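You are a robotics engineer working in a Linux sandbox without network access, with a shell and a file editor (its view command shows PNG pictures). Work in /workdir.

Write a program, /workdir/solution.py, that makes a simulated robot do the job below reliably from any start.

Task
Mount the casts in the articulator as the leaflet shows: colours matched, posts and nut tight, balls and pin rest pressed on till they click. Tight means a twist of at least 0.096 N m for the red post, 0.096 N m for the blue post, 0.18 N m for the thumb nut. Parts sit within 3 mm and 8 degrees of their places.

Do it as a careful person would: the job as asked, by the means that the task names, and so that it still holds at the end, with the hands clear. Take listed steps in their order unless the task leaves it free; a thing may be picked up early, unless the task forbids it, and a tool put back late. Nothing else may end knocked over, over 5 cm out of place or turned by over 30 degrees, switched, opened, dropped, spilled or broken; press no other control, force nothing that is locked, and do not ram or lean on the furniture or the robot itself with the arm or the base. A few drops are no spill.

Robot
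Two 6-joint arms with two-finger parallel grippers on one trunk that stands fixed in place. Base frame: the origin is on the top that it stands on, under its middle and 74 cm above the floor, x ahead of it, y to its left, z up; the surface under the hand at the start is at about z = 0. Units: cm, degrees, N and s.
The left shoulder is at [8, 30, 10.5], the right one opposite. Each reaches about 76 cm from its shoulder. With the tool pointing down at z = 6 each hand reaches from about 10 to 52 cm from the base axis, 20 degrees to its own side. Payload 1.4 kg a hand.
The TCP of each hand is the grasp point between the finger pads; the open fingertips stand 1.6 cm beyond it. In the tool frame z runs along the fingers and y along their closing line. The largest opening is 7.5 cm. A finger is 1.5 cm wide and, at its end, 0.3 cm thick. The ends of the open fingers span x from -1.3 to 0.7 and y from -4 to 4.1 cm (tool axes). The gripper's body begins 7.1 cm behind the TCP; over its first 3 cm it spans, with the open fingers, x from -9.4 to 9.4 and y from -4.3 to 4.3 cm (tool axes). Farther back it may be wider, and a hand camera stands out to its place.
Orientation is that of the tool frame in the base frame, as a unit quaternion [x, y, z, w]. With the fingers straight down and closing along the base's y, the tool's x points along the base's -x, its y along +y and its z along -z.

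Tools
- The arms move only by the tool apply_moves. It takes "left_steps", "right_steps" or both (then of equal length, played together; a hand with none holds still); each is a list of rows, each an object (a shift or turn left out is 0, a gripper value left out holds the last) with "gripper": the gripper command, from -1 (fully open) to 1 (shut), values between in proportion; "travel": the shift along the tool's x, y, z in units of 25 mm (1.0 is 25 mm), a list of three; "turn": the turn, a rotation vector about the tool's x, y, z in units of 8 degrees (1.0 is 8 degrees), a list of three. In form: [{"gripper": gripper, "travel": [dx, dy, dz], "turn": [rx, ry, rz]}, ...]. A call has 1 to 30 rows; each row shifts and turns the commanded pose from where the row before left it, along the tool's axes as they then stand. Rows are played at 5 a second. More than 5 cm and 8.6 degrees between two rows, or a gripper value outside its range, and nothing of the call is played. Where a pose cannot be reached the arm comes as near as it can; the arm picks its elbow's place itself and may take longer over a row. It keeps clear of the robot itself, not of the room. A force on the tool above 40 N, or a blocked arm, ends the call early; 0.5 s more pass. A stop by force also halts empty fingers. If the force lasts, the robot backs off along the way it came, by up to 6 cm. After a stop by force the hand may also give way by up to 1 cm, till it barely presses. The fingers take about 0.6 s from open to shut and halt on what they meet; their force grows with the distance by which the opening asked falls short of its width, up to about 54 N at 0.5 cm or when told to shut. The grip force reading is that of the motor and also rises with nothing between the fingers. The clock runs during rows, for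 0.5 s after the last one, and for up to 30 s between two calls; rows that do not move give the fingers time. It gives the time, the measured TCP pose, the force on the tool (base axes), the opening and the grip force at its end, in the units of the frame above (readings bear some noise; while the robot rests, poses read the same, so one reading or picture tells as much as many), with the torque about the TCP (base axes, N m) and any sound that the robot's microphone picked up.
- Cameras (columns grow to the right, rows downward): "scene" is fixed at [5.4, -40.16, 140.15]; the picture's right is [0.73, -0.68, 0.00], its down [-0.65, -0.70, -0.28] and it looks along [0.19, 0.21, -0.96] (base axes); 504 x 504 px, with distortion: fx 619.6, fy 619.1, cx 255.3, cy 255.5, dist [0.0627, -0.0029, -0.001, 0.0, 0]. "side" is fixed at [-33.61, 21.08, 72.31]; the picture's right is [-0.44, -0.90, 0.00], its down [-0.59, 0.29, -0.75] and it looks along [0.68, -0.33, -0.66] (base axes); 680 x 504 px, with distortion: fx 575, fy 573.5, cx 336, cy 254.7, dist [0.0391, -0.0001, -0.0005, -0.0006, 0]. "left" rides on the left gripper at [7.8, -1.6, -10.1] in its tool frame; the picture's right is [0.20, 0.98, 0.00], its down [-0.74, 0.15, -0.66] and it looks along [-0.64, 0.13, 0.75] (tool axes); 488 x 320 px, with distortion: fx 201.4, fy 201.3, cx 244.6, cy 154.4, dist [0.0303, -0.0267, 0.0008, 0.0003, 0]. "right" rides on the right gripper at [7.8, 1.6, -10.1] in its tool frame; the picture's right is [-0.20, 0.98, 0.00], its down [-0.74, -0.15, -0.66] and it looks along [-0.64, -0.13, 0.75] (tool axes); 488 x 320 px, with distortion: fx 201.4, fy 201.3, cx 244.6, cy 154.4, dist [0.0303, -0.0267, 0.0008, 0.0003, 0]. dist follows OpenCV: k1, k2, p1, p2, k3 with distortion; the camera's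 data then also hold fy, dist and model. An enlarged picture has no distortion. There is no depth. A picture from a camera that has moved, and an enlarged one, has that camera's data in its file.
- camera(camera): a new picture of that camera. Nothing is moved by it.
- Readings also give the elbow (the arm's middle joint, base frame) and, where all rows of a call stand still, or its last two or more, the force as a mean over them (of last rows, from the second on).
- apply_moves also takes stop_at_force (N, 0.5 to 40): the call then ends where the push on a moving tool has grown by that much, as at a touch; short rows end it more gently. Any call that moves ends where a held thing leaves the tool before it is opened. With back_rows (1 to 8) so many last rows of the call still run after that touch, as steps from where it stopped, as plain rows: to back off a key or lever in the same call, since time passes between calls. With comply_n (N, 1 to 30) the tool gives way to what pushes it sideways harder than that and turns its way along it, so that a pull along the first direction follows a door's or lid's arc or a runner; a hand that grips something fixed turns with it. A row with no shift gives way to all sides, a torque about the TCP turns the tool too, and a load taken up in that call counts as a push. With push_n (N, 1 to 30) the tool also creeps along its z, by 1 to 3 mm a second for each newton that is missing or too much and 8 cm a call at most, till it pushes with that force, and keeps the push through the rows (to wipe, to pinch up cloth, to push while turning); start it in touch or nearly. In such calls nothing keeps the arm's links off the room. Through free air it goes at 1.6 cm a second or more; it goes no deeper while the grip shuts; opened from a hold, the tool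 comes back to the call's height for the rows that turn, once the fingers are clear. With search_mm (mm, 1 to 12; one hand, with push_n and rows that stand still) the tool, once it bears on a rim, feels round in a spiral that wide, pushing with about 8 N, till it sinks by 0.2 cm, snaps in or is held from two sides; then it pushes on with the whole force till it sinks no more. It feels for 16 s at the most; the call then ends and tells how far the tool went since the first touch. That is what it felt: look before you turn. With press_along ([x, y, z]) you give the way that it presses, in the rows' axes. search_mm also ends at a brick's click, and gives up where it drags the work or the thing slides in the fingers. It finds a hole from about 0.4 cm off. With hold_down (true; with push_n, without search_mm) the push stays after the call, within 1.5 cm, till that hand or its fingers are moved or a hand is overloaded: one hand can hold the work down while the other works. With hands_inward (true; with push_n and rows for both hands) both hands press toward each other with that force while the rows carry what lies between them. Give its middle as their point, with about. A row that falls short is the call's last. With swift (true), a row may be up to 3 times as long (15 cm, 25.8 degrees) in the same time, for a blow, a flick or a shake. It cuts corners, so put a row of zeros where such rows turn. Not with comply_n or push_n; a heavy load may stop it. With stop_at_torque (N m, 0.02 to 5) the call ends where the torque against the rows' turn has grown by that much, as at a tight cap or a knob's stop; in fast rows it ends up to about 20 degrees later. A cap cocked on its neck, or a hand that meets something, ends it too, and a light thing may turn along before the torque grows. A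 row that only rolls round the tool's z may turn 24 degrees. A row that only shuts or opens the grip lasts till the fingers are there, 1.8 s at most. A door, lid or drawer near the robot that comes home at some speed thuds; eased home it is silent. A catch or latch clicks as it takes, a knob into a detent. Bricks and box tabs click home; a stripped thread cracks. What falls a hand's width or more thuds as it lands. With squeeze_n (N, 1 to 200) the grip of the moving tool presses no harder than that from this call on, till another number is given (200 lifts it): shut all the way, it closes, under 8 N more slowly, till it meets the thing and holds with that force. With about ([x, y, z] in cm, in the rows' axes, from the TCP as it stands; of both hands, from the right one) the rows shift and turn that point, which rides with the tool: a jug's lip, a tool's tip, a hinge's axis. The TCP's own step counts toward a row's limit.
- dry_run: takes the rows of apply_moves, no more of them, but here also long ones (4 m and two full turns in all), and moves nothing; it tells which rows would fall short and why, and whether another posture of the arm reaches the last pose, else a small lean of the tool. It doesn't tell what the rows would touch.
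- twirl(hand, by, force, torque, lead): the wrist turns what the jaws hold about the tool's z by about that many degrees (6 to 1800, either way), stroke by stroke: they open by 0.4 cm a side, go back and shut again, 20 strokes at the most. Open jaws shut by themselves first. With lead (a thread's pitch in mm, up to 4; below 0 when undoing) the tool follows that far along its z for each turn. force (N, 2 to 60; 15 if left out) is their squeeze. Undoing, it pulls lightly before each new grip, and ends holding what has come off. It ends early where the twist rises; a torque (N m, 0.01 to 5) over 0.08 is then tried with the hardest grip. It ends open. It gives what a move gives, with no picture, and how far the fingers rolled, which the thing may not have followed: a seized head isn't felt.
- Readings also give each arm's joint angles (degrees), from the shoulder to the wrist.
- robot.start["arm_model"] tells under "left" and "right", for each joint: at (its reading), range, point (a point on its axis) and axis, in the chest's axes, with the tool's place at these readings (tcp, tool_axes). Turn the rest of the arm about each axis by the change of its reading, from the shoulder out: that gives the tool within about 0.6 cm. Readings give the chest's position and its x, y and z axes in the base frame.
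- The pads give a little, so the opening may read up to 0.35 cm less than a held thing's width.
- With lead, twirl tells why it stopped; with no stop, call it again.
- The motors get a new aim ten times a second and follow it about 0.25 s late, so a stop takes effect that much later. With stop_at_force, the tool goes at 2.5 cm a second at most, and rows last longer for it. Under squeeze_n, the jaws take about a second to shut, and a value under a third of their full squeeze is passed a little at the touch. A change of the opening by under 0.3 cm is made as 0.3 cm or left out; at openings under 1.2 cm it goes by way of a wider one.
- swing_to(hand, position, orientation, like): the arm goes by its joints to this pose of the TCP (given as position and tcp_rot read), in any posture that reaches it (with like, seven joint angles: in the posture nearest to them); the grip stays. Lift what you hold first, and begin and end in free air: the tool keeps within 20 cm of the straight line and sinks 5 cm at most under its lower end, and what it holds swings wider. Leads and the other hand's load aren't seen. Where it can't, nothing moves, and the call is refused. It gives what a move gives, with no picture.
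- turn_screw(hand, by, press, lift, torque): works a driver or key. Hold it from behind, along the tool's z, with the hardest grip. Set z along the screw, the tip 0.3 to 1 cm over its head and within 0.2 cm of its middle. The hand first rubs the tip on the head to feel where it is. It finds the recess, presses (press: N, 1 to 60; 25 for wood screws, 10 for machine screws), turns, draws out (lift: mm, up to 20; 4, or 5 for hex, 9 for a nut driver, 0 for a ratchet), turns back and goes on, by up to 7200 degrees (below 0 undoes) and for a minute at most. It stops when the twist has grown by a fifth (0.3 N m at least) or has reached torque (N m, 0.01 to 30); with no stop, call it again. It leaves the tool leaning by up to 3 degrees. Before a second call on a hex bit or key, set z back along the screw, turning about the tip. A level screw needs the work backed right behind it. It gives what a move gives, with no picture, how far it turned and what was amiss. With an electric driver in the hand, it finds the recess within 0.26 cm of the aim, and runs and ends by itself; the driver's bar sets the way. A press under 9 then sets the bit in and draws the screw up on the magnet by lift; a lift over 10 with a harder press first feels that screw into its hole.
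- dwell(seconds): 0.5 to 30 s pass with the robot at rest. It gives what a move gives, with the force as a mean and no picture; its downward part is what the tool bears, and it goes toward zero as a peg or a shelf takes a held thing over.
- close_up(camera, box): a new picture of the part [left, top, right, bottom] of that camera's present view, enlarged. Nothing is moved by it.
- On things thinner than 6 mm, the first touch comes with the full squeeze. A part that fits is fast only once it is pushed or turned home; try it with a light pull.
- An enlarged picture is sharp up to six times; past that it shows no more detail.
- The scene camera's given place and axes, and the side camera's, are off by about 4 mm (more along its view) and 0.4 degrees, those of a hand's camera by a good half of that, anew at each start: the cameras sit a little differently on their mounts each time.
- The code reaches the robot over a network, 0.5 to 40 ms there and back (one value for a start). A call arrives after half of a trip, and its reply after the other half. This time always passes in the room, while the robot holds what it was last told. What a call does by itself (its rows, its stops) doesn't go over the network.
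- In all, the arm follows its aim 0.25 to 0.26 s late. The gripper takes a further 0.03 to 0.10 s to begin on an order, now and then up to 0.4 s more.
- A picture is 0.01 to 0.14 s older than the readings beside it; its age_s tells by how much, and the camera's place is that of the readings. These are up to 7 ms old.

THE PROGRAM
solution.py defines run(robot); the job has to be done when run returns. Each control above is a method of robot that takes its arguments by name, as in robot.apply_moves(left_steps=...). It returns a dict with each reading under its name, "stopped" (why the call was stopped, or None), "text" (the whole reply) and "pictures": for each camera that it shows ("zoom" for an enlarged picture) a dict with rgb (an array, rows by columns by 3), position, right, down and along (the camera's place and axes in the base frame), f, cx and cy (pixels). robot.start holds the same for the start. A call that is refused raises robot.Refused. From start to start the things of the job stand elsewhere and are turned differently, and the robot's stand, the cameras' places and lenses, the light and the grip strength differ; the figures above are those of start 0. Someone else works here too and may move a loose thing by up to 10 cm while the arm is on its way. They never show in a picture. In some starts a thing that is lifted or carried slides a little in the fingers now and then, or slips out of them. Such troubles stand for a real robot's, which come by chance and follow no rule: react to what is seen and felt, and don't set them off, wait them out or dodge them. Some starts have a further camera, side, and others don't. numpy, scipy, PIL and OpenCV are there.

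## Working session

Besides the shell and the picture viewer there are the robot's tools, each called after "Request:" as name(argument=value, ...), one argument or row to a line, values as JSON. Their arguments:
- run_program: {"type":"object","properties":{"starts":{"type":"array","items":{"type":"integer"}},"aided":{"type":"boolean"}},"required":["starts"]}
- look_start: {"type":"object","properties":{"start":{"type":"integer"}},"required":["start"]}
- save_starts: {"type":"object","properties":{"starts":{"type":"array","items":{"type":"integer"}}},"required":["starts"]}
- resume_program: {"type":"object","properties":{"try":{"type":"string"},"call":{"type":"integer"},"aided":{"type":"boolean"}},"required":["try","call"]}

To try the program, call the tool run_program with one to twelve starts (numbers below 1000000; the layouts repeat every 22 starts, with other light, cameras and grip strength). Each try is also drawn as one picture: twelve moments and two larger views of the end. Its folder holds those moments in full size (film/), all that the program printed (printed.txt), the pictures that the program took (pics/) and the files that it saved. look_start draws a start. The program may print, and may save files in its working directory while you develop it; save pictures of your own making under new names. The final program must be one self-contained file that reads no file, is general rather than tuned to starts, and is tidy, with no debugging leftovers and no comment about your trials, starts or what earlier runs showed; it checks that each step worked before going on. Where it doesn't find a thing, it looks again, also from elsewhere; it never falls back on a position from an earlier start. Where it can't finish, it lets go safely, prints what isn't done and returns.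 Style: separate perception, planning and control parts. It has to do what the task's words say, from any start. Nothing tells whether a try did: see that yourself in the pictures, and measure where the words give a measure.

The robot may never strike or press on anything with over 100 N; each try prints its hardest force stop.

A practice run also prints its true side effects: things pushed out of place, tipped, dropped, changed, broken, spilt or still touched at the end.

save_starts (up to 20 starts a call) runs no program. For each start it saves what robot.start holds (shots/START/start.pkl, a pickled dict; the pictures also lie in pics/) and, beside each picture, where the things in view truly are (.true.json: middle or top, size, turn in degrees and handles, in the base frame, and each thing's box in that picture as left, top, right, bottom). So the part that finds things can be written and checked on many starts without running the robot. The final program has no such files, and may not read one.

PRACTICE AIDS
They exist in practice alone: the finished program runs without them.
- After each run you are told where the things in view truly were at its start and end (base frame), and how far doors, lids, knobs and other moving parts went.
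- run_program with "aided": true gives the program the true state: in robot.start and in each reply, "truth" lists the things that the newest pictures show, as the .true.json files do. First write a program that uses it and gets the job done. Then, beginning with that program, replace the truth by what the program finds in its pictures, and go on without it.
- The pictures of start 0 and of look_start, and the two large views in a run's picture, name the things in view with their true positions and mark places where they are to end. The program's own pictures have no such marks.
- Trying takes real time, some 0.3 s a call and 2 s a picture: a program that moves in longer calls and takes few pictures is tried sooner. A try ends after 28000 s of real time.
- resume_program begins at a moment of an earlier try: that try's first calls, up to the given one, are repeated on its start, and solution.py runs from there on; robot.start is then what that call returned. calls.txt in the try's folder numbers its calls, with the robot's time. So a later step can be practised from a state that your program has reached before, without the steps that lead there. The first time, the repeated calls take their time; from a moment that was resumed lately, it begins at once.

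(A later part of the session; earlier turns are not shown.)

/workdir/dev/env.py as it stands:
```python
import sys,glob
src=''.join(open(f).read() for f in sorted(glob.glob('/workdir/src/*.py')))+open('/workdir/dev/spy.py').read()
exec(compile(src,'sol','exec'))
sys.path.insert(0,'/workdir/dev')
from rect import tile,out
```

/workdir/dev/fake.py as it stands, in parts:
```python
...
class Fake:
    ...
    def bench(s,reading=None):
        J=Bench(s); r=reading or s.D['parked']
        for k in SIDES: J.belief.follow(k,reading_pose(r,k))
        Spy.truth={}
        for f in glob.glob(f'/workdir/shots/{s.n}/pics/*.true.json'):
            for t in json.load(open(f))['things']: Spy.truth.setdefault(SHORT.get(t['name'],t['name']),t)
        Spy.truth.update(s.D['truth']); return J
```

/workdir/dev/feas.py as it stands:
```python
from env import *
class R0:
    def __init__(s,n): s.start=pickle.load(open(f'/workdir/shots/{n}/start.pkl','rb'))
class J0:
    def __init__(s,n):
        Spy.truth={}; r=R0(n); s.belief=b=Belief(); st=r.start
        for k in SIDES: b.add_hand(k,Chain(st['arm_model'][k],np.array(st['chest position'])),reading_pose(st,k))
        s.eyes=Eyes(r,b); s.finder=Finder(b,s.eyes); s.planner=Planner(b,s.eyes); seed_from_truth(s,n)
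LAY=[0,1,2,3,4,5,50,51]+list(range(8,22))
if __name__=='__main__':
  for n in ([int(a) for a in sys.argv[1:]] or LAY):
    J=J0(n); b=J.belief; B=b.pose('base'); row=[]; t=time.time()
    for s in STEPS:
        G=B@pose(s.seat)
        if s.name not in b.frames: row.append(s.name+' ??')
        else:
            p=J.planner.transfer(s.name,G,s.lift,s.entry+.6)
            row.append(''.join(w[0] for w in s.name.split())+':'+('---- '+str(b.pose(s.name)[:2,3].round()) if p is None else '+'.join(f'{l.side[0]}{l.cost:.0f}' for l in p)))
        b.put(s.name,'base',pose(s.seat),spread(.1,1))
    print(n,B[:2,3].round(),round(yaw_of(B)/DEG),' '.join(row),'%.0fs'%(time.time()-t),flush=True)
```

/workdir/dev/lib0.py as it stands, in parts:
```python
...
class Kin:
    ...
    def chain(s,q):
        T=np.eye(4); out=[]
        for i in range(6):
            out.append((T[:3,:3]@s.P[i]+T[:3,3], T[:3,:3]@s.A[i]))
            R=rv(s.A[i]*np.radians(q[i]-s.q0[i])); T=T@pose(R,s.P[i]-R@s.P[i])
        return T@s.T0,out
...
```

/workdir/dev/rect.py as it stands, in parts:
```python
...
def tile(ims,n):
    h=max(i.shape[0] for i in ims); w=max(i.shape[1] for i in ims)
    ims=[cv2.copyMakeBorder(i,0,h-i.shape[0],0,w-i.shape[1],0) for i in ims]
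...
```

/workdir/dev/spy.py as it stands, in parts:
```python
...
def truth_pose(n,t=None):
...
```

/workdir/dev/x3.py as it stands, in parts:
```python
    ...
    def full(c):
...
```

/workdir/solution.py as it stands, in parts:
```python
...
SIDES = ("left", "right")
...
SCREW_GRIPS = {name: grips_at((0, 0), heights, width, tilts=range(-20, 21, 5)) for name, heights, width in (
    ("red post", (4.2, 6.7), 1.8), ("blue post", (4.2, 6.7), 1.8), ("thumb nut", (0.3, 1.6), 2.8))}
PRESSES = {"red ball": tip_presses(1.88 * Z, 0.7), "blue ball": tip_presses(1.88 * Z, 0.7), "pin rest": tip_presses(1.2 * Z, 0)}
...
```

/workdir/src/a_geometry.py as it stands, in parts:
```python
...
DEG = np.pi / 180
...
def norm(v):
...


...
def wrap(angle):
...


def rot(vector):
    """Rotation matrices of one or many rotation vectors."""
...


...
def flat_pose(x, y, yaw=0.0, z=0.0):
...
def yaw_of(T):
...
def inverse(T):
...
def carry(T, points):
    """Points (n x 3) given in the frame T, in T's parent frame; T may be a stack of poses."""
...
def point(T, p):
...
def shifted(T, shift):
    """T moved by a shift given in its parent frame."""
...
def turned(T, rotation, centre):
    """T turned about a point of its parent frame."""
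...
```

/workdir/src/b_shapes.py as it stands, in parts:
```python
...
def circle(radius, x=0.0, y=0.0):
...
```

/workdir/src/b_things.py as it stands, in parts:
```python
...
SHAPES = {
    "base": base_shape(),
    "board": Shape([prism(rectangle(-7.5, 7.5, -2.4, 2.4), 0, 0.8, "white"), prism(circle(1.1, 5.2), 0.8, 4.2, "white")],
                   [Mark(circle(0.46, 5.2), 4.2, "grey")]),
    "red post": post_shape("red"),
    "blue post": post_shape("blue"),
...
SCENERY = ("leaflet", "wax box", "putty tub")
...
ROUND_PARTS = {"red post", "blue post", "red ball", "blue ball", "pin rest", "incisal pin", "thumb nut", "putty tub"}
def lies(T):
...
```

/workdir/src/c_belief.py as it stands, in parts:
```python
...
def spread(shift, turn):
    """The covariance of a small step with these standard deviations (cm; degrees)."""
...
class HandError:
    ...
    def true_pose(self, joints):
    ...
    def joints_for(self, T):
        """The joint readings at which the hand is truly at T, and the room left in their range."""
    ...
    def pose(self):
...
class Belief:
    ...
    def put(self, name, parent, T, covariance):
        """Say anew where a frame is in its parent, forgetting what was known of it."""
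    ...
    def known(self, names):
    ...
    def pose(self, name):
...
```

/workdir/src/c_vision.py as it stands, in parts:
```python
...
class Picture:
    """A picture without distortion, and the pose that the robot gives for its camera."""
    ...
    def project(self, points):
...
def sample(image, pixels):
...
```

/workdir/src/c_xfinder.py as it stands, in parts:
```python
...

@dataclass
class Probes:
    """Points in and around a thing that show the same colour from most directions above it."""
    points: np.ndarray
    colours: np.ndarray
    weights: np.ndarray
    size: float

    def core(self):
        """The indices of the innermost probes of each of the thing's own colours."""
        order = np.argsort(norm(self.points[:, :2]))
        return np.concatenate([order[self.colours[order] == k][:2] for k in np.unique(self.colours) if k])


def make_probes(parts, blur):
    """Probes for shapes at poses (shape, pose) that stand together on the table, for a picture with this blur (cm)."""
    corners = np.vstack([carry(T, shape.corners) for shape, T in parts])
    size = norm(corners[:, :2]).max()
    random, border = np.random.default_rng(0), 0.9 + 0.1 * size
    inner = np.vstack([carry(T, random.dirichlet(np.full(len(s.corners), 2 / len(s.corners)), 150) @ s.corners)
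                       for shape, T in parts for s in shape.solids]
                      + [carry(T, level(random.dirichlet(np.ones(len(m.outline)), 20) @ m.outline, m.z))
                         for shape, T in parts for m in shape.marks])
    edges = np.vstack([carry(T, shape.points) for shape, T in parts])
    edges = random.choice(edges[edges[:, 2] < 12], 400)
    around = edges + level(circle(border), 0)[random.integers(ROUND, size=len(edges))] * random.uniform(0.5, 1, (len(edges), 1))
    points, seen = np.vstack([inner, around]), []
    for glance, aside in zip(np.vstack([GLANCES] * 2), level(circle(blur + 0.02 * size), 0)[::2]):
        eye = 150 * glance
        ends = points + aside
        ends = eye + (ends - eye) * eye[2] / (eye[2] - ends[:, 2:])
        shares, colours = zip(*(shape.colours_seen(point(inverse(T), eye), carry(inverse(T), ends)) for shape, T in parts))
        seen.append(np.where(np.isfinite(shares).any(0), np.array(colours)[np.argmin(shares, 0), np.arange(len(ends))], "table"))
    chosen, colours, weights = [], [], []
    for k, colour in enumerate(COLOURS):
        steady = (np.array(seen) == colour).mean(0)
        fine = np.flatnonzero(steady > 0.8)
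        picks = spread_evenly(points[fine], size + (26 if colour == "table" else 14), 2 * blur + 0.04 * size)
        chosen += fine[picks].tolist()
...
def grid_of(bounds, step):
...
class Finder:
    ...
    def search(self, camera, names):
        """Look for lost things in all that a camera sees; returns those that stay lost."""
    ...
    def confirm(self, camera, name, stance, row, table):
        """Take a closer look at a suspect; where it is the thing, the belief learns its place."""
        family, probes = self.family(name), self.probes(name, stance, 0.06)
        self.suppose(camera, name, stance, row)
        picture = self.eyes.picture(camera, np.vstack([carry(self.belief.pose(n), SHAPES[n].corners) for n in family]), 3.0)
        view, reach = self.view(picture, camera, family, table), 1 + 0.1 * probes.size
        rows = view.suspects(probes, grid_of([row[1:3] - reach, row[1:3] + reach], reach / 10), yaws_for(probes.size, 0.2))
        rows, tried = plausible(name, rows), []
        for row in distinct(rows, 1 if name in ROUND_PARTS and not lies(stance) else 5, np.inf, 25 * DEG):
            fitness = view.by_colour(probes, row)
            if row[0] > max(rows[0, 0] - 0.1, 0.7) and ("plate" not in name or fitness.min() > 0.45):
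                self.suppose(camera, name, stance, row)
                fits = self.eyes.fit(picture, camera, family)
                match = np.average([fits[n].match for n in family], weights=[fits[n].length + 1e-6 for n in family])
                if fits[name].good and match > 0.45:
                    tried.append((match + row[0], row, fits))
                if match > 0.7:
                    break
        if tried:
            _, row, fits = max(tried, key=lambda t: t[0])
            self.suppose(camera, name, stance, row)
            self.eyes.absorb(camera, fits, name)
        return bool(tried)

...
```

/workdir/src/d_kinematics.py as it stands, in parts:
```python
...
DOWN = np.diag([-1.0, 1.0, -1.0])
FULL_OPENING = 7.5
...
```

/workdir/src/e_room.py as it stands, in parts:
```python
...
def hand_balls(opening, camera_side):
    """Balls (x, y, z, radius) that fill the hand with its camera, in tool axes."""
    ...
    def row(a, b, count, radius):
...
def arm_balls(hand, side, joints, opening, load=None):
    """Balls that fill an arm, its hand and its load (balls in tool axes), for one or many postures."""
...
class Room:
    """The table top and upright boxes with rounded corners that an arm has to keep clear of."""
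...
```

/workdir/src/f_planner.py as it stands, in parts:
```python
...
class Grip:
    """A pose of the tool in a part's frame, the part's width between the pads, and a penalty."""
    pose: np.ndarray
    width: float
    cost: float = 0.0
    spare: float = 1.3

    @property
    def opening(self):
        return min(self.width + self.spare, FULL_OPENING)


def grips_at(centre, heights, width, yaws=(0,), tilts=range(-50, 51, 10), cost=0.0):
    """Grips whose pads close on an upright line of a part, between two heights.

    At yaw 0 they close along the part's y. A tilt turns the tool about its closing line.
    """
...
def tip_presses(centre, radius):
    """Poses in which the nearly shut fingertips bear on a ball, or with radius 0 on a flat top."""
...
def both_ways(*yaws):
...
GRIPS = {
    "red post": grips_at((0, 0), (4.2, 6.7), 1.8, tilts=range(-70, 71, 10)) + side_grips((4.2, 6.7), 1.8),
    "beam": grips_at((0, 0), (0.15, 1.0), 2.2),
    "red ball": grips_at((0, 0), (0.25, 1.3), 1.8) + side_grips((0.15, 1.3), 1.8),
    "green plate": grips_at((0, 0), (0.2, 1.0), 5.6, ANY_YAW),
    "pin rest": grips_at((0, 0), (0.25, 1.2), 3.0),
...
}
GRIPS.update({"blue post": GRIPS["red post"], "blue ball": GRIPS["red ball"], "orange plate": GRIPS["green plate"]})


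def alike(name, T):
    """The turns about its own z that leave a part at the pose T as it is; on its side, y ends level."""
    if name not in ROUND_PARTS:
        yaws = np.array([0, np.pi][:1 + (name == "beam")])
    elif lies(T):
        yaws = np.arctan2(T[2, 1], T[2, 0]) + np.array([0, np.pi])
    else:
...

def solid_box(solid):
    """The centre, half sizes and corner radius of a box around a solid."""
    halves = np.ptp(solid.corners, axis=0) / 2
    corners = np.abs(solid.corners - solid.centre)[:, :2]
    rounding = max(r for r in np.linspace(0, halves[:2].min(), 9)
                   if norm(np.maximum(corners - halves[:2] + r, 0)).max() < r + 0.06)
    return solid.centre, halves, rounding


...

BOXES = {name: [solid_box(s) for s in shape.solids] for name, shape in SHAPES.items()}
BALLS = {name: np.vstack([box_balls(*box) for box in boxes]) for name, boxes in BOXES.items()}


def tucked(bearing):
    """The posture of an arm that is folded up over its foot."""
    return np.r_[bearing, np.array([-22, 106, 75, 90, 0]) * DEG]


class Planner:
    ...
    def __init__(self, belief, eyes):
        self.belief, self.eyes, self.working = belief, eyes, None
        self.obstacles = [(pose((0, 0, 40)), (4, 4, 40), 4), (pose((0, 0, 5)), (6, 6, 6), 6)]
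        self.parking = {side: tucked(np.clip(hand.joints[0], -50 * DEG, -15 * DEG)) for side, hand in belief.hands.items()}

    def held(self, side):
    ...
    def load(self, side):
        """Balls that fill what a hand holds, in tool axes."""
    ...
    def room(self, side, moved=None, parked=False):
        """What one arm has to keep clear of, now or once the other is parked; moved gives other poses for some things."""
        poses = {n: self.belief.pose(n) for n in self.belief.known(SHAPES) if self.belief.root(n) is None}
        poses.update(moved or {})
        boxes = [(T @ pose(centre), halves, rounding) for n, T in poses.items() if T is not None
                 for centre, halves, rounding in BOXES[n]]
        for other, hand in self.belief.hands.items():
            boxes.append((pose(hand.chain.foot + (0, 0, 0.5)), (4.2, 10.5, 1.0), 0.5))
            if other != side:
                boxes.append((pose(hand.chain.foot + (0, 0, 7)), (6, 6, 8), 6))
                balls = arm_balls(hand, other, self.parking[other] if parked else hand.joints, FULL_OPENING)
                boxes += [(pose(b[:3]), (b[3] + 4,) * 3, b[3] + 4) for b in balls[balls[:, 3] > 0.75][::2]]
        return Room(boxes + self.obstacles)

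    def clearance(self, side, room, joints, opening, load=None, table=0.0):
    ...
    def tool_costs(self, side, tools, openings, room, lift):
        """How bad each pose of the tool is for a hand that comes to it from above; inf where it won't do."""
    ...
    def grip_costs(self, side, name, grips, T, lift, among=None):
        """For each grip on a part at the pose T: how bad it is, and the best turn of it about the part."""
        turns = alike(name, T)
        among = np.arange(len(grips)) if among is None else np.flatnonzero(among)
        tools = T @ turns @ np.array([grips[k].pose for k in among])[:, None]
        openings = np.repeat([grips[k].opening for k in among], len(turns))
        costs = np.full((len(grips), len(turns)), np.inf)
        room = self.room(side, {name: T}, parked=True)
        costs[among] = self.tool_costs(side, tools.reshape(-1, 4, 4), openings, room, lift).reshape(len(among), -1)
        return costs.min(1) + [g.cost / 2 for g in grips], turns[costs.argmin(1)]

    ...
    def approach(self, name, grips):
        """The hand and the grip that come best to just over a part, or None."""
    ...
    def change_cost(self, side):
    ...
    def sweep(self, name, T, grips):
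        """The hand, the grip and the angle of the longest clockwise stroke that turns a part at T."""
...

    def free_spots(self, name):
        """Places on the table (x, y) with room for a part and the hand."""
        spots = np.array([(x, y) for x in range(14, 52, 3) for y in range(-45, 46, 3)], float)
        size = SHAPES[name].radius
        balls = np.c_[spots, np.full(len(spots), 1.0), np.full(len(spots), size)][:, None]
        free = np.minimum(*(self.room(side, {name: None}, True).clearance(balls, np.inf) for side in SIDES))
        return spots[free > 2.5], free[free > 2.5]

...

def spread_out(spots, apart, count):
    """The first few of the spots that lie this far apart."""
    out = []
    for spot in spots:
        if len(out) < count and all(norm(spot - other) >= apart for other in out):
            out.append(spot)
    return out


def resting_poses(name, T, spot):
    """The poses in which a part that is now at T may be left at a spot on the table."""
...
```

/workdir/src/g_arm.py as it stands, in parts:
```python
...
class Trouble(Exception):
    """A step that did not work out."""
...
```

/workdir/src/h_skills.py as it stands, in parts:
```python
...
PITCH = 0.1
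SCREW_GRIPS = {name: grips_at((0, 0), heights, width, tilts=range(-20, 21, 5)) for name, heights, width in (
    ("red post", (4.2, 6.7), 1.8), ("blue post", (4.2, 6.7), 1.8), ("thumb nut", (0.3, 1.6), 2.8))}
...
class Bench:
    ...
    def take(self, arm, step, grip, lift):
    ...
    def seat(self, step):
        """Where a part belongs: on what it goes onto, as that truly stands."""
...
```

```bash
cd /workdir
python3 - <<'E'
import re
def sub(path,*pairs):
    s=open(path).read()
    for a,b in zip(pairs[::2],pairs[1::2]):
        assert a in s,(path,a); s=s.replace(a,b)
    open(path,'w').write(s)
sub('src/c_xfinder.py',"if fits[name].good and match > 0.45:",'if fits[name].good and match > 0.45 or "ball" in name and row[0] > 0.78:')
s=open('src/f_steps.py').read()
a=s.index('@dataclass'); b=s.index('SEATS =')
s=s[:a]+'''@dataclass
class Step:
    """How one part goes on. Its seat is given in the base's frame, and the heights count from there.

    The part first meets what it goes onto at the height entry, and sinks to the height rest;
    it may be let go so much higher as it falls by itself. One that is screwed goes on by so many
    turns, till it bears the twist (N m).
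    """
    name: str
    seat: tuple
    onto: tuple
    entry: float
    rest: float = 0.0
    falls: float = 0.25
    lift: float = 1.5
    squeeze: float = 20.0
    pressed: bool = False
    turns: int = 0
    twist: float = 0.0


STEPS = [
    Step("blue post", (5.5, 5.8, 1.5), ("base",), 1.2, 0.42, lift=2.0, squeeze=25, turns=4, twist=0.096),
    Step("red post", (-5.5, 5.8, 1.5), ("base",), 1.2, 0.42, lift=2.0, squeeze=25, turns=4, twist=0.096),
    Step("beam", (0, 5.8, 8.3), ("base", "red post", "blue post"), 2.0, squeeze=30),
    Step("blue ball", (5.5, 5.8, 9.3), ("blue post", "beam"), 1.0, 0.2, 0.55, squeeze=35, pressed=True),
    Step("red ball", (-5.5, 5.8, 9.3), ("red post", "beam"), 1.0, 0.2, 0.55, squeeze=35, pressed=True),
    Step("green plate", (0, 0, 1.5), ("base",), 0.6),
    Step("pin rest", (0, -6.8, 1.5), ("base",), 0.7, 0.2, pressed=True),
    Step("lower cast", (0, 0, 2.5), ("green plate",), 0.6),
    Step("wax bite", (0, 0.55, 5.8), ("lower cast",), 0.5, squeeze=4),
    Step("upper cast", (0, 0, 6.4), ("wax bite", "lower cast"), 0.7),
    Step("orange plate", (0, 0, 10.15), ("upper cast",), 0.6),
    Step("upper arm", (0, 0, 10.85), ("orange plate", "red ball", "blue ball"), 2.1, squeeze=40),
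    Step("incisal pin", (0, -6.8, 2.7), ("upper arm",), 9.6, lift=3.5, squeeze=30),
    Step("thumb nut", (0, 0, 12.05), ("orange plate", "upper arm"), 1.15, 0.57, turns=6, twist=0.18),
]
'''+s[b:]
open('src/f_steps.py','w').write(s)
sub('src/f_planner.py','''BOXES = {name: [solid_box(s) for s in shape.solids] for name, shape in SHAPES.items()}''',
'''BOXES = {name: [solid_box(s, 0.4 * (name in SCENERY)) for s in shape.solids] for name, shape in SHAPES.items()}''',
"def solid_box(solid):","def solid_box(solid, margin):","return solid.centre, halves, rounding","return solid.centre, halves + margin, rounding + margin",
"for name, boxes in BOXES.items()}","for name, boxes in BOXES.items() if name not in SCENERY}")
E
cat > dev/sub.py <<'E'
def sub(path,*pairs):
    path='/workdir/'+path; s=open(path).read()
    for a,b in zip(pairs[::2],pairs[1::2]):
        assert a in s,(path,a); s=s.replace(a,b)
    open(path,'w').write(s)
def between(path,a,b,new):
    path='/workdir/'+path; s=open(path).read(); i=s.index(a); j=s.index(b,i+1) if b else len(s)
    open(path,'w').write(s[:i]+new+s[j:])
E
cd dev && python3 - <<'E'
from sub import *
sub('dev/feas.py',"        b.put(s.name,'base',pose(s.seat),spread(.1,1))","""        b.put(s.name,'base',pose(s.seat),spread(.1,1))
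        if s.turns:
            w=J.planner.sweep(s.name,shifted(G,s.rest*Z),SCREW_GRIPS[s.name]); row[-1]+='/SWEEP----' if w is None else '/%s%.0f'%(w[0][0],w[2]/DEG)
        if s.pressed and J.planner.approach(s.name,PRESSES[s.name]) is None: row[-1]+='/PRESS----'""")
E
(timeout 570 python3 feas.py 0 1 2 3 4 5 50 51 8 9 10 > /tmp/f1.txt 2>&1 &  timeout 570 python3 feas.py 11 12 13 14 15 16 17 18 19 20 21 > /tmp/f2.txt 2>&1; wait); cat /tmp/f1.txt /tmp/f2.txt
```

```text
0 [ 28. -14.] 133 bp:r2/r198 rp:r2/r198 b:r2 bb:---- [13. 22.] rb:r5 gp:r3 pr:r3 lc:r5 wb:r4 uc:r3 op:r3 ua:l2+r3 ip:r4 tn:r4/r198 3s
1 [32. -1.] 96 bp:l2/l198 rp:l2/r198 b:l3 bb:l5 rb:r3+r5 gp:r3 pr:l3 lc:r4 wb:r4 uc:r3 op:r3 ua:l5 ip:r4 tn:r3/r156 3s
2 [35.  8.] -137 bp:l3/r198 rp:l3/l198 b:l5 bb:l3+r5 rb:l5 gp:r5 pr:l4 lc:l5 wb:r3+l5 uc:l3 op:l3 ua:l4 ip:l4 tn:l3/l168 3s
3 [39. 12.] -14 bp:l3/l198 rp:l3/l198 b:l3 bb:l5 rb:l5 gp:l4 pr:l5 lc:l4 wb:r2+l3 uc:l4 op:l3 ua:l4+r4 ip:l4 tn:l3/l162 3s
4 [27. 24.] 176 bp:l2/l198 rp:l3/l198 b:l3 bb:---- [66. 47.] rb:r6 gp:l5 pr:l4 lc:l7 wb:r5+l3 uc:l3 op:l2 ua:l4+r4 ip:l4 tn:l3/l198 3s
5 [24. 12.] -169 bp:l2/l198 rp:l2/l198 b:l2 bb:l6 rb:r5 gp:r3+r3 pr:l4 lc:r4 wb:r2+r4 uc:r3 op:l3 ua:---- [67. 22.] ip:l4 tn:l3/l198 4s
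50 [35. 21.] -139 bp:l2/l198 rp:l3/l198 b:l3 bb:l5 rb:l5 gp:l4 pr:l3 lc:l2+l5 wb:r2+l5 uc:l2 op:l2 ua:l4 ip:l4 tn:l3/l198 4s
51 [ 31. -10.] 39 bp:r3/r198 rp:r2/r198 b:r3 bb:l2+l5 rb:r5 gp:r3 pr:l4 lc:r6 wb:r5 uc:r4 op:r3 ua:l3 ip:r4 tn:r3/r198 4s
8 [34.  8.] 111 bp:l2/l198 rp:l3/l198 b:l3 bb:l5 rb:r5 gp:l3 pr:l5 lc:l3 wb:l7 uc:l3 op:l3 ua:l4+r3 ip:l4 tn:r3/l198 3s
9 [22. 26.] 140 bp:l2/l198 rp:l2/l198 b:l2 bb:r7 rb:r5 gp:r2+l3 pr:l4 lc:l3 wb:l3+l3 uc:l3 op:l4 ua:l3+r4 ip:l4 tn:l3/l198 4s
10 [36. 11.] 145 bp:l2/l198 rp:l3/l198 b:l3 bb:l5 rb:l3+l5 gp:l3 pr:l3 lc:r4 wb:r3+l3 uc:l3 op:l3 ua:l4+r3 ip:l4 tn:l3/l198 5s
11 [35. 14.] 76 bp:l2/l198 rp:l2/l198 b:l2 bb:l5 rb:r5 gp:l4 pr:l3 lc:r2+l4 wb:l4 uc:r3 op:l2 ua:l3+l3 ip:l4 tn:r7/l198 4s
12 [31.  8.] -96 bp:l2/l198 rp:l2/l198 b:l3 bb:l5 rb:l5 gp:r4 pr:l4 lc:r6 wb:r4 uc:r5 op:l3 ua:l4 ip:l4 tn:l3/l192 3s
13 [39. 17.] -93 bp:l2/l198 rp:l2/l198 b:l3 bb:l5 rb:r2+r4 gp:l2+r4 pr:l4 lc:r3+l5 wb:l5 uc:l3 op:l3 ua:l4 ip:l4 tn:l3/l198 6s
14 [30. 17.] -141 bp:l2/l198 rp:l2/l198 b:l3 bb:l7 rb:r5 gp:r4 pr:l5 lc:l5 wb:r2+l5 uc:l3 op:l2 ua:l4 ip:l4 tn:l3/l198 3s
15 [36. 14.] 122 bp:l3/l198 rp:l3/l198 b:l3 bb:l4+r5 rb:r5 gp:l4 pr:l4 lc:l5 wb:l3 uc:l5 op:r3+l3 ua:---- [73. 35.] ip:l4 tn:r4/l192 3s
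16 [19. -3.] 102 bp:l2/l150 rp:l2/r198 b:l3 bb:l5 rb:r5 gp:r3 pr:l3 lc:r2+r3 wb:r3 uc:r3 op:r2 ua:l7 ip:l4 tn:r3/r198 4s
17 [33. 18.] -78 bp:l2/l198 rp:l2/l198 b:l3 bb:l5 rb:l5 gp:l4 pr:l4 lc:r4+l5 wb:r5 uc:r6 op:l3 ua:l4 ip:l4 tn:l3/l198 3s
18 [ 20. -23.] 142 bp:r2/r156 rp:r2/r198 b:r3 bb:---- [ 16. -10.] rb:r2+r5 gp:r3 pr:l3 lc:l4+r3 wb:r3 uc:r5+r3 op:r3 ua:l2+r4 ip:l4 tn:r3/r186 4s
19 [17.  7.] -73 bp:l2/l198 rp:l2/l198 b:l2 bb:l2+r5 rb:r5 gp:r4 pr:l4 lc:l2+l3 wb:r6 uc:r3 op:r3 ua:l4 ip:l4 tn:r3/l198 4s
20 [34.  9.] -59 bp:l3/l198 rp:l2/l198 b:l3 bb:l3+l5 rb:l6 gp:l4 pr:l3 lc:l2+l4 wb:r4+l4 uc:l3 op:l4 ua:l5 ip:l4 tn:r3/l186 5s
21 [37.  8.] 20 bp:l2/l198 rp:l2/l198 b:l3 bb:l5 rb:r5 gp:l3 pr:l4 lc:l3 wb:r3+l3 uc:l3 op:r3 ua:l4 ip:l4 tn:l3/l162 3s
```

```bash
cd /workdir/dev && cat > t17.py <<'E'
from feas import *
J=J0(15); h=J.belief.hands['left']; room=Room([(pose((500,0,0)),(1,1,1),0)])
for roll in (0,30,60,90,120,150,180):
    row=[]
    for tilt in (0,20,30,40,45,50,55,60):
        rs=np.arange(30,80,.5); R=rot(-tilt*DEG*Y)@DOWN@rot(roll*DEG*Z)
        T=pose(h.chain.foot+np.outer(rs,X),R); T=shifted(T,(.25-carry(T[0],hand_balls(3,-1)[:60,:3])[:,2].min())*Z)
        q,s=h.joints_for(T); c=J.planner.clearance('left',room,q,3.,table=.45)
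        ok=(s>1.5*DEG); row.append('%2d:%4.1f c%4.1f'%(tilt,rs[ok].max(),c[ok][-1]) if ok.any() else '%2d: -        '%tilt)
    print('%3d'%roll,' '.join(row))
for L,n in ((4,'blue ball'),(5,'upper arm'),(15,'upper arm'),(0,'blue ball'),(18,'blue ball')):
    J=J0(L); T=J.belief.pose(n); f=J.belief.hands['left'].chain.foot; d=carry(T,SHAPES[n].corners)-f; c=point(T,SHAPES[n].centre)-f
    y=np.arctan2(T[1,2],T[0,2]) if lies(T) else yaw_of(T)
    print(L,n,'r %.1f..%.1f'%(norm(d[:,:2]).min(),norm(d[:,:2]).max()),'yaw rel radial %.0f'%(wrap(y-np.arctan2(c[1],c[0]))/DEG),[(m,round(norm(carry(J.belief.pose(m),SHAPES[m].corners)[:,None]-(d+f)[::5]).min(),1)) for m in J.belief.known(SHAPES) if m!=n and norm(carry(J.belief.pose(m),SHAPES[m].corners)[:,None]-(d+f)[::5]).min()<12])
E
python3 t17.py | sed 's/np.float64//g'
```

```text
  0  0:46.5 c 0.7 20:55.0 c 0.8 30:59.5 c 0.8 40:64.0 c 0.9 45:66.0 c 1.0 50:68.0 c 0.8 55:70.0 c-0.5 60:71.5 c-1.7
 30  0:47.0 c 0.7 20:55.5 c 0.8 30:60.0 c 0.8 40:64.5 c 0.9 45:66.5 c 1.0 50:68.5 c 1.0 55:70.0 c 0.4 60:72.0 c-0.8
 60  0:48.5 c 0.7 20:57.0 c 0.8 30:61.5 c 0.8 40:65.5 c 0.9 45:67.5 c 1.0 50:69.5 c 1.0 55:71.0 c 1.0 60:72.5 c 1.1
 90  0:50.5 c 0.7 20:59.5 c 0.8 30:63.5 c 0.9 40:67.5 c 0.9 45:69.5 c 1.0 50:71.0 c 1.0 55:72.5 c 1.1 60:74.0 c 1.1
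120  0:52.5 c 0.7 20:61.5 c 0.8 30:64.0 c 0.9 40:60.0 c 0.8 45:57.0 c 0.8 50:54.0 c 0.1 55:50.5 c-0.6 60:46.5 c-1.3
150  0: -         20: -         30: -         40: -         45: -         50: -         55: -         60: -        
180  0: -         20: -         30: -         40: -         45: -         50: -         55: -         60: -        
4 blue ball r 61.4..64.0 yaw rel radial 50 [('board', (11.2))]
5 upper arm r 57.4..70.5 yaw rel radial -159 []
15 upper arm r 57.7..73.7 yaw rel radial 49 [('beam', (2.6)), ('blue ball', (5.3))]
0 blue ball r 8.2..10.9 yaw rel radial 148 [('upper arm', (7.5))]
18 blue ball r 39.5..41.8 yaw rel radial -114 [('base', (8.7)), ('board', (2.8)), ('red post', (10.7)), ('blue post', (6.7)), ('beam', (11.4)), ('incisal pin', (4.6))]
```

```bash
cd /workdir/dev && python3 - <<'E'
from sub import *
P='src/f_planner.py'
sub(P,'''    """A pose of the tool in a part's frame, the part's width between the pads, and a penalty."""''',
'''    """A pose of the tool in a part's frame, the part's width between the pads, and a penalty.

    With a skew the hand comes turned about the upright, and the closing fingers turn the part.
    """''',
'''    spare: float = 1.3
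''','''    spare: float = 1.3
    skew: float = 0.0
''',
'''        return min(self.width + self.spare, FULL_OPENING)
''','''        return min(self.width + self.spare, FULL_OPENING)

    def on(self, T):
        """Where the tool goes for this grip on a part at the pose T."""
        tool = T @ self.pose
        return turned(tool, rot(self.skew * Z), tool[:3, 3])
''',
'''"orange plate": GRIPS["green plate"]})
''','''"orange plate": GRIPS["green plate"]})
OFF_CENTRE_GRIPS = {
    "upper arm": [g for x in (-2.7, 2.7) for g in grips_at((x, 5.78), (0.45, 1.2), 2.4, both_ways(0))],
    "beam": [g for x in (-3.5, 3.5) for g in grips_at((x, 0), (0.15, 1.0), 2.2)],
}
SCREW_GRIPS = {name: grips_at((0, 0), heights, width, tilts=range(-20, 21, 5)) for name, heights, width in (
    ("red post", (4.2, 6.7), 1.8), ("blue post", (4.2, 6.7), 1.8), ("thumb nut", (0.3, 1.6), 2.8))}
PRESSES = {"red ball": tip_presses(1.88 * Z, 0.7), "blue ball": tip_presses(1.88 * Z, 0.7), "pin rest": tip_presses(1.2 * Z, 0)}
''',
'''        self.parking = {side: tucked(np.clip(hand.joints[0], -50 * DEG, -15 * DEG)) for side, hand in belief.hands.items()}
''','''        self.parking, self.restless, self.random = tucked(PARKING_BEARINGS[0]), 0.0, np.random.default_rng(0)

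    def with_any_parking(self, plan, *arguments):
        """What a way of planning finds with the idle arm parked as little aside as will do."""
        for bearing in PARKING_BEARINGS:
            self.parking = tucked(bearing)
            found = plan(*arguments)
            if found is not None:
                return found
        self.parking = tucked(PARKING_BEARINGS[0])
        return None
''',
"self.parking[other] if parked","self.parking if parked",
'''def tucked(bearing):''','''PARKING_BEARINGS = np.array([-15, -45, -80]) * DEG
RELAY_COST = 3.0


@dataclass
class Leg:
    """One carry: the hand, its grip, the pose to put the part in, and whether that is its seat."""
    side: str
    grip: Grip
    goal: np.ndarray
    cost: float
    last: bool = False


def tucked(bearing):''',
'''        return costs.min(1) + [g.cost / 2 for g in grips], turns[costs.argmin(1)]''',
'''        costs += self.restless * self.random.random(costs.shape[0])[:, None]
        return costs.min(1) + [g.cost / 2 for g in grips], turns[costs.argmin(1)]''')
between(P,'    def free_spots','def spread_out','''    def handy_spots(self, name, sides, near):
        """A few free places on the table (x, y) for a part, where these hands reach well."""
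        spots = grid_of([(14, -45), (52, 46)], 3.0)
        balls = np.c_[spots, np.full(len(spots), 1.0), np.full(len(spots), SHAPES[name].radius)][:, None]
        free = np.min([self.room(side, {name: None}, True).clearance(balls, np.inf) for side in sides], 0)
        awkward = np.mean([np.abs(norm(spots - self.belief.hands[side].chain.foot[:2]) - 34) for side in sides], 0)
        order = np.argsort(awkward - 2 * free + 0.05 * norm(spots - near[:2]))
        return spread_out(spots[order][free[order] > 2.5], 7, 5)

    def transfer(self, name, goal, lift, drop):
        """The next leg of a part's way to its goal: straight there, or to a rest on the table for a new grip."""
        T, grips = self.belief.pose(name), GRIPS[name]
        takes = {side: self.grip_costs(side, name, grips, T, lift) for side in SIDES}
        gives = {side: self.grip_costs(side, name, grips, goal, drop) for side in SIDES}

        def leg(side, take, give, to):
            costs = take[0] + give[0]
            k = costs.argmin()
            grip = replace(grips[k], pose=take[1][k] @ grips[k].pose)
            return Leg(side, grip, to @ give[1][k] @ inverse(take[1][k]), costs[k], to is goal)

        plans = [[leg(side, takes[side], gives[side], goal)] for side in SIDES]

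        def cost(plan):
            return sum(one.cost for one in plan) + RELAY_COST * (len(plan) - 1) + self.change_cost(plan[0].side)

        for first, second in sorted(itertools.product(SIDES, SIDES), key=lambda p: takes[p[0]][0].min() + gives[p[1]][0].min()):
            floor = takes[first][0].min() + gives[second][0].min() + RELAY_COST + 2
            for spot in self.handy_spots(name, (first, second), goal[:3, 3]):
                if min(map(cost, plans)) <= floor + 1:
                    break
                for rest in resting_poses(name, T, spot):
                    put = self.grip_costs(first, name, grips, rest, 1.5, np.isfinite(takes[first][0]))
                    if np.isfinite(put[0].min()):
                        again = self.grip_costs(second, name, grips, rest, 1.5, np.isfinite(gives[second][0]))
                        plans.append([leg(first, takes[first], put, rest), leg(second, again, gives[second], goal)])
        best = min(plans, key=cost)
        return best[0] if np.isfinite(cost(best)) else None

    def put_away(self, side, name, grip):
        """A leg that takes a part in this grip to a handy place on the table, or None."""
        T = self.belief.pose(name)
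        rests = [R @ alike(name, R) for spot in self.handy_spots(name, [side], T[:3, 3]) for R in resting_poses(name, T, spot)]
        rests = np.vstack(rests or [np.zeros((0, 4, 4))])
        if name in ROUND_PARTS:
            rests = rests @ flat_pose(0, 0, np.arctan2(grip.pose[0, 1], grip.pose[1, 1]))
        costs = self.tool_costs(side, rests @ grip.pose, np.full(len(rests), grip.opening), self.room(side, {name: None}, True), 1.5)
        return Leg(side, grip, rests[costs.argmin()], costs.min()) if np.isfinite(costs).any() else None

    def bring_nearer(self, name, lift):
        """A leg that takes a part out of an awkward place by whatever grip reaches it, or None."""
        T = self.belief.pose(name)
        grips = [replace(g, pose=turn @ g.pose, skew=skew * DEG, spare=g.spare + abs(skew) / 20, cost=g.cost + abs(skew) / 10)
                 for turn in alike(name, T)[:2] for g in GRIPS[name] + OFF_CENTRE_GRIPS.get(name, []) for skew in range(-30, 31, 10)]
        tools, openings = np.array([g.on(T) for g in grips]), np.array([g.opening for g in grips])
        costs = np.array([self.tool_costs(side, tools, openings, self.room(side, parked=True), lift) for side in SIDES])
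        costs += [g.cost + self.restless * self.random.random() for g in grips]
        best = zip(*np.unravel_index(np.argsort(costs, None)[:min(np.isfinite(costs).sum(), 5)], costs.shape))
        return next(filter(None, (self.put_away(SIDES[hand], name, grips[k]) for hand, k in best)), None)

    def next_leg(self, step, seat):
        leg = (self.with_any_parking(self.transfer, step.name, seat, step.lift, step.entry + 0.7)
               or self.with_any_parking(self.bring_nearer, step.name, step.lift))
        if leg is None:
            raise Trouble(f"no hand can bring the {step.name} to its place")
        return leg


''')
between('src/h_skills.py','SCREW_GRIPS =','TIP =','')
between('dev/feas.py',"        if s.name not in b.frames","    print(n,","""        row.append(''.join(w[0] for w in s.name.split())+':')
        for k in range(4):
            try: l=J.planner.next_leg(s,G)
            except Trouble: row[-1]+='---- '+str(b.pose(s.name)[:2,3].round()); break
            row[-1]+=f'{l.side[0]}{l.cost:.0f}'+('(skew%.0f)'%(l.grip.skew/DEG) if l.grip.skew else '')+('(P%.0f)'%(J.planner.parking[0]/DEG) if J.planner.parking[0]<-.3 else '')+'+'*(not l.last)
            J.planner.working=l.side
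            if l.last: break
            b.put(s.name,None,l.goal,spread(.1,1))
        b.put(s.name,'base',pose(s.seat),spread(.1,1))
        if s.turns:
            w=J.planner.with_any_parking(J.planner.sweep,s.name,shifted(G,s.rest*Z),SCREW_GRIPS[s.name]); row[-1]+='/SWEEP----' if w is None else '/%s%.0f'%(w[0][0],w[2]/DEG)
        if s.pressed and J.planner.with_any_parking(J.planner.approach,s.name,PRESSES[s.name]) is None: row[-1]+='/PRESS----'
""")
E
(timeout 570 python3 feas.py 0 1 2 3 4 5 50 51 8 9 10 > /tmp/f1.txt 2>&1 &  timeout 570 python3 feas.py 11 12 13 14 15 16 17 18 19 20 21 > /tmp/f2.txt 2>&1; wait); cat /tmp/f1.txt /tmp/f2.txt | sed 's/bp:.*b:.[0-9] bb/bb/' | cut -c1-150; python3 - <<'E'
import pickle
for n in [0,1,2,3,4,5,50,51]+list(range(8,22)):
    s=pickle.load(open(f'/workdir/shots/{n}/start.pkl','rb')); print(n,s['left_joint angles'][0],s['right_joint angles'][0],end=' | ')
E
```

```text
0 [ 28. -14.] 133 bb:---- [13. 22.] rb:r5 gp:r3 pr:r3 lc:r5 wb:r4 uc:r3 op:r3 ua:l2+r3 ip:r4 tn:r4/r198 3s
1 [32. -1.] 96 bb:l5 rb:r3+r5 gp:r3 pr:l3 lc:r4 wb:r4 uc:r3 op:r3 ua:l5 ip:l4 tn:r3/r156 4s
2 [35.  8.] -137 bb:l3+r5 rb:l5 gp:r6 pr:l4 lc:l5 wb:r3+l5 uc:l3 op:l3 ua:l4 ip:l4 tn:l3/l168 4s
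3 [39. 12.] -14 bb:l5 rb:l5 gp:l4 pr:l5 lc:l4 wb:r2+l3 uc:l4 op:l3 ua:l4+r4 ip:l4 tn:l3/l162 3s
4 [27. 24.] 176 bb:l2(skew-10)+l5 rb:r6 gp:l5 pr:l4 lc:l7 wb:r5+l3 uc:l3 op:l2 ua:l4+l5 ip:l4 tn:l3/l198 4s
5 [24. 12.] -169 bb:l6 rb:r5 gp:r3+r3 pr:l4 lc:r4 wb:r2+r4 uc:r3 op:r3 ua:l2+l4 ip:l4 tn:l3/l198 4s
50 [35. 21.] -139 bb:l5 rb:l5 gp:l4 pr:l3 lc:l2+l5 wb:r2+l5 uc:l2 op:l2 ua:l4 ip:l4 tn:l3/l198 5s
51 [ 31. -10.] 39 bb:r3+r5 rb:r5 gp:r3 pr:l4 lc:r6 wb:r5 uc:r4 op:r3 ua:l3 ip:l4 tn:r3/r198 5s
8 [34.  8.] 111 bb:l5 rb:r5 gp:l3 pr:l5 lc:l3 wb:l7 uc:l3 op:l3 ua:l4+r3 ip:l4 tn:r3/l198 4s
9 [22. 26.] 140 bb:r7 rb:r5 gp:r2+l3 pr:l4 lc:l3 wb:l3+l3 uc:l3 op:l4 ua:l3+l6 ip:l4 tn:l3/l198 3s
10 [36. 11.] 145 bb:l5 rb:l3+l5 gp:l3 pr:l3 lc:r4 wb:r3+l3 uc:l3 op:l3 ua:l4+r3 ip:l4 tn:l3/l198 6s
11 [35. 14.] 76 bb:l5 rb:r5 gp:l4 pr:l3 lc:l3+l3 wb:l4 uc:l4 op:l3 ua:l3+l3 ip:l4 tn:r7/l198 4s
12 [31.  8.] -96 bb:l5 rb:l5 gp:l5 pr:l4 lc:r6 wb:r4 uc:r5 op:l3 ua:l4 ip:l4 tn:l3/l192 3s
13 [39. 17.] -93 bb:l5 rb:r2+r4 gp:l2+l4 pr:l4 lc:l4+l5 wb:l5 uc:l3 op:l3 ua:l4 ip:l4 tn:l3/l198 6s
14 [30. 17.] -141 bb:l7 rb:r5 gp:r4 pr:l5 lc:l5 wb:r2+l5 uc:l3 op:l2 ua:l4 ip:l4 tn:l3/l198 3s
15 [36. 14.] 122 bb:l4+r5 rb:r5 gp:l4 pr:l4 lc:l5 wb:l3 uc:l5 op:r3+l3 ua:l2+r2+l3 ip:l4 tn:l4/l192 4s
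16 [19. -3.] 102 bb:l5 rb:r5 gp:r3 pr:l3 lc:r2+r3 wb:r3 uc:r3 op:r2 ua:l7 ip:l4 tn:r3/r198 5s
17 [33. 18.] -78 bb:l5 rb:l5 gp:l4 pr:l4 lc:l5+r6 wb:r5 uc:r6 op:l3 ua:l4 ip:l4 tn:l3/l198 4s
18 [ 20. -23.] 142 bb:r1+r1+r1+r1+ rb:r2+r5 gp:r3 pr:l3 lc:l4+r3 wb:r3 uc:r5+r3 op:r3 ua:l2+r4 ip:r4 tn:r3/r186 16s
19 [17.  7.] -73 bb:l2+r5 rb:r5 gp:r4 pr:l4 lc:l2+l3 wb:r6 uc:r3 op:r3 ua:l4 ip:l4 tn:l3/l198 4s
20 [34.  9.] -59 bb:l3+l5 rb:l6 gp:l4 pr:l3 lc:l2+l4 wb:r4+l4 uc:l3 op:l4 ua:l5 ip:l4 tn:r3/l186 6s
21 [37.  8.] 20 bb:l5 rb:r5 gp:l3 pr:l4 lc:l3 wb:r3+l3 uc:l3 op:l3 ua:l4 ip:l4 tn:l3/l162 3s
0 0.4 0.4 | 1 0.4 0.4 | 2 0.5 -16.3 | 3 -57.5 -16.4 | 4 -62.2 0.0 | 5 0.4 -16.7 | 50 -57.8 -15.3 | 51 0.1 0.3 | 8 0.4 -16.8 | 9 -62.0 0.0 | 10 0.4 -16.4 | 11 0.4 0.4 | 12 0.4 0.4 | 13 0.4 0.4 | 14 0.4 -16.5 | 15 -62.2 0.0 | 16 0.4 0.4 | 17 0.4 0.3 | 18 0.1 0.4 | 19 0.4 0.4 | 20 11.9 -16.5 | 21 -53.1 -16.6 | 
```

```bash
cd /workdir/dev && cat > t17.py <<'E'
from feas import *
J=J0(0); h=J.belief.hands['left']; q=tucked(0); B=arm_balls(h,'left',q,7.5); print('tool',h.true_pose(q)[:3,3]-h.chain.foot,'lowest',(B[:,2]-B[:,3]).min(),'r',(B[:,0]-8+B[:,3]).max(),(B[:,0]-8-B[:,3]).min())
print([ (L,[round(float(J.planner.clearance(s,J.planner.room(s,parked=True),tucked(b)[None],7.5)[0]),1) for s in SIDES for b in PARKING_BEARINGS]) for L in LAY for J in [J0(L)] if min(J.planner.clearance(s,J.planner.room(s,parked=True),tucked(b)[None],7.5)[0] for s in SIDES for b in PARKING_BEARINGS)<3])
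for L in (0,18):
    J=J0(L); b=J.belief; P=J.planner
    for s in STEPS[:3]: b.put(s.name,'base',pose(s.seat),spread(.1,1))
    s=STEPS[3]; G=b.pose('base')@pose(s.seat); print(L,'seat',G[:3,3],'ball',b.pose(s.name)[:3,3],b.pose(s.name)[:3,2])
    for bb in PARKING_BEARINGS:
        P.parking=tucked(bb)
        print(' ',[(side,'take',np.isfinite(P.grip_costs(side,s.name,GRIPS[s.name],b.pose(s.name),1.5)[0]).sum(),'give',[round(float(np.arccos(-g.pose[2,2])/DEG*np.sign(g.pose[2,0]))) for g,c in zip(GRIPS[s.name],P.grip_costs(side,s.name,GRIPS[s.name],G,1.7)[0]) if np.isfinite(c)]) for side in SIDES])
E
python3 t17.py | sed 's/np.int64//g'
```

```text
tool [20.21 -0.   19.32] lowest 13.254016713332886 r 25.57547440464703 -14.344407046381248
[]
0 seat [ 19.93 -14.38   9.3 ] ball [13.26 22.46  0.9 ] [-0.28  0.96  0.  ]
  [('left', 'take', (0), 'give', [-50, -40, -30, -20, 10, 20, 30, 40, 50, 45, -45, 50, -50, 55, -55, 60, -60, -70]), ('right', 'take', (0), 'give', [-50, -40, -30, -20, -10, 0, 10, 20, 30, 40, 50, 45, -45, 50, -50, 55, -55, 60, -60, 70, -70])]
  [('left', 'take', (0), 'give', [-50, -40, -30, -20, 10, 20, 30, 40, 50, 45, -45, 50, -50, 55, -55, 60, -60, -70]), ('right', 'take', (0), 'give', [-50, -40, -30, -20, -10, 0, 10, 20, 30, 40, 50, 45, -45, 50, -50, 55, -55, 60, -60, 70, -70])]
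  [('left', 'take', (0), 'give', [-50, -40, -30, -20, 10, 20, 30, 40, 50, 45, -45, 50, -50, 55, -55, 60, -60, -70]), ('right', 'take', (0), 'give', [-50, -40, -30, -20, -10, 0, 10, 20, 30, 40, 50, 45, -45, 50, -50, 55, -55, 60, -60, 70, -70])]
18 seat [ 12.59 -24.6    9.3 ] ball [15.56 -9.87  0.9 ] [-0.98  0.21  0.  ]
  [('left', 'take', (8), 'give', []), ('right', 'take', (7), 'give', [-30, -20, -10, 0])]
  [('left', 'take', (8), 'give', []), ('right', 'take', (7), 'give', [-30, -20, -10, 0])]
  [('left', 'take', (8), 'give', []), ('right', 'take', (7), 'give', [-30, -20, -10, 0])]
```

```bash
cd /workdir/dev && cat > t17.py <<'E'
from feas import *
def tl(g): return round(float(np.arccos(-g.pose[2,2])/DEG*np.sign(g.pose[2,0])))
for L in (0,18):
    J=J0(L); b=J.belief; P=J.planner
    for s in STEPS[:3]: b.put(s.name,'base',pose(s.seat),spread(.1,1))
    s=STEPS[3]; G=b.pose('base')@pose(s.seat); gs=GRIPS[s.name]
    for q in ([-15,-22,106,75,90,0],[-15,10,100,60,90,0],[-45,10,100,60,90,0],[-45,25,80,70,90,0],[-80,25,80,70,90,0],[-80,45,40,70,90,0]):
        P.parking=np.array(q)*DEG; h=b.hands['left']
        print(L,q,h.true_pose(P.parking)[:3,3].round(),[(side,'take',[tl(g) for g,c in zip(gs,P.grip_costs(side,s.name,gs,b.pose(s.name),1.5)[0]) if np.isfinite(c)],'give',np.isfinite(P.grip_costs(side,s.name,gs,G,1.7)[0]).sum()) for side in SIDES][(L==0):])
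    P.parking=tucked(-.26)
    print('stand',[tl(g) for g,c in zip(gs,P.grip_costs('right',s.name,gs,flat_pose(36,-25),1.5)[0]) if np.isfinite(c)])
E
python3 t17.py | sed 's/np.int64//g'
```

```text
0 [-15, -22, 106, 75, 90, 0] [26. 35. 19.] [('right', 'take', [], 'give', (21))]
0 [-15, 10, 100, 60, 90, 0] [36. 38.  9.] [('right', 'take', [], 'give', (21))]
0 [-45, 10, 100, 60, 90, 0] [28. 52.  9.] [('right', 'take', [], 'give', (21))]
0 [-45, 25, 80, 70, 90, 0] [31. 55.  9.] [('right', 'take', [], 'give', (21))]
0 [-80, 25, 80, 70, 90, 0] [12. 65.  9.] [('right', 'take', [], 'give', (21))]
0 [-80, 45, 40, 70, 90, 0] [15. 80. 13.] [('right', 'take', [], 'give', (21))]
stand [-50, -40, -30, -20, -10, 0, 10, 20, -45, -50]
18 [-15, -22, 106, 75, 90, 0] [26. 35. 19.] [('left', 'take', [60, 70, 80, 90, -90, 100, -100, 110], 'give', (0)), ('right', 'take', [-80, 90, -90, 100, -100, 110, -110], 'give', (4))]
18 [-15, 10, 100, 60, 90, 0] [36. 38.  9.] [('left', 'take', [60, 70, 80, 90, -90, 100, -100, 110], 'give', (0)), ('right', 'take', [-80, 90, -90, 100, -100, 110, -110], 'give', (4))]
18 [-45, 10, 100, 60, 90, 0] [28. 52.  9.] [('left', 'take', [60, 70, 80, 90, -90, 100, -100, 110], 'give', (0)), ('right', 'take', [-80, 90, -90, 100, -100, 110, -110], 'give', (4))]
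18 [-45, 25, 80, 70, 90, 0] [31. 55.  9.] [('left', 'take', [60, 70, 80, 90, -90, 100, -100, 110], 'give', (3)), ('right', 'take', [-80, 90, -90, 100, -100, 110, -110], 'give', (4))]
18 [-80, 25, 80, 70, 90, 0] [12. 65.  9.] [('left', 'take', [60, 70, 80, 90, -90, 100, -100, 110], 'give', (10)), ('right', 'take', [-80, 90, -90, 100, -100, 110, -110], 'give', (4))]
18 [-80, 45, 40, 70, 90, 0] [15. 80. 13.] [('left', 'take', [60, 70, 80, 90, -90, 100, -100, 110], 'give', (11)), ('right', 'take', [-80, 90, -90, 100, -100, 110, -110], 'give', (4))]
stand [-50, -40, -30, -20, -10, 0, 10, 20, 30, -45, -50]
```

```bash
cd /workdir/dev && cat > t18.py <<'E'
from fake import *
ims=[]
for L,side in ((0,'left'),(12,'left'),(1,'right')):
    r=Fake(L); J=r.bench(); J.finder.search('scene',['base']); d=(J.belief.pose('base')[:3,3]-truth_pose('base')[:3,3])*(1,1,0)
    p=Picture(r.views['scene']); f=J.belief.hands[side].chain.foot; print(f)
    xs,ys=np.meshgrid(np.arange(-10,12,.05),np.arange(14,-14,-.05)); P=np.stack([xs,ys,0*xs+.3],-1)+f+d
    im=sample(p.rgb,p.project(carry(inverse(J.belief.pose('scene camera')),P)))[:,:,::-1].clip(0,255); im=(255*(im/255)**.7).astype(np.uint8).copy()
    for x in range(-10,12,2):
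        for y in range(-14,14,2): cv2.circle(im,(int((x+10)*20),int((14-y)*20)),3 if x==y==0 else 1,(0,255,255),-1)
    ims.append(im)
out(tile(ims,3))
E
python3 t18.py
```

```text
[ 5.99 30.    0.  ]
[ 6.02 30.    0.  ]
[  6.   -30.01   0.  ]
```

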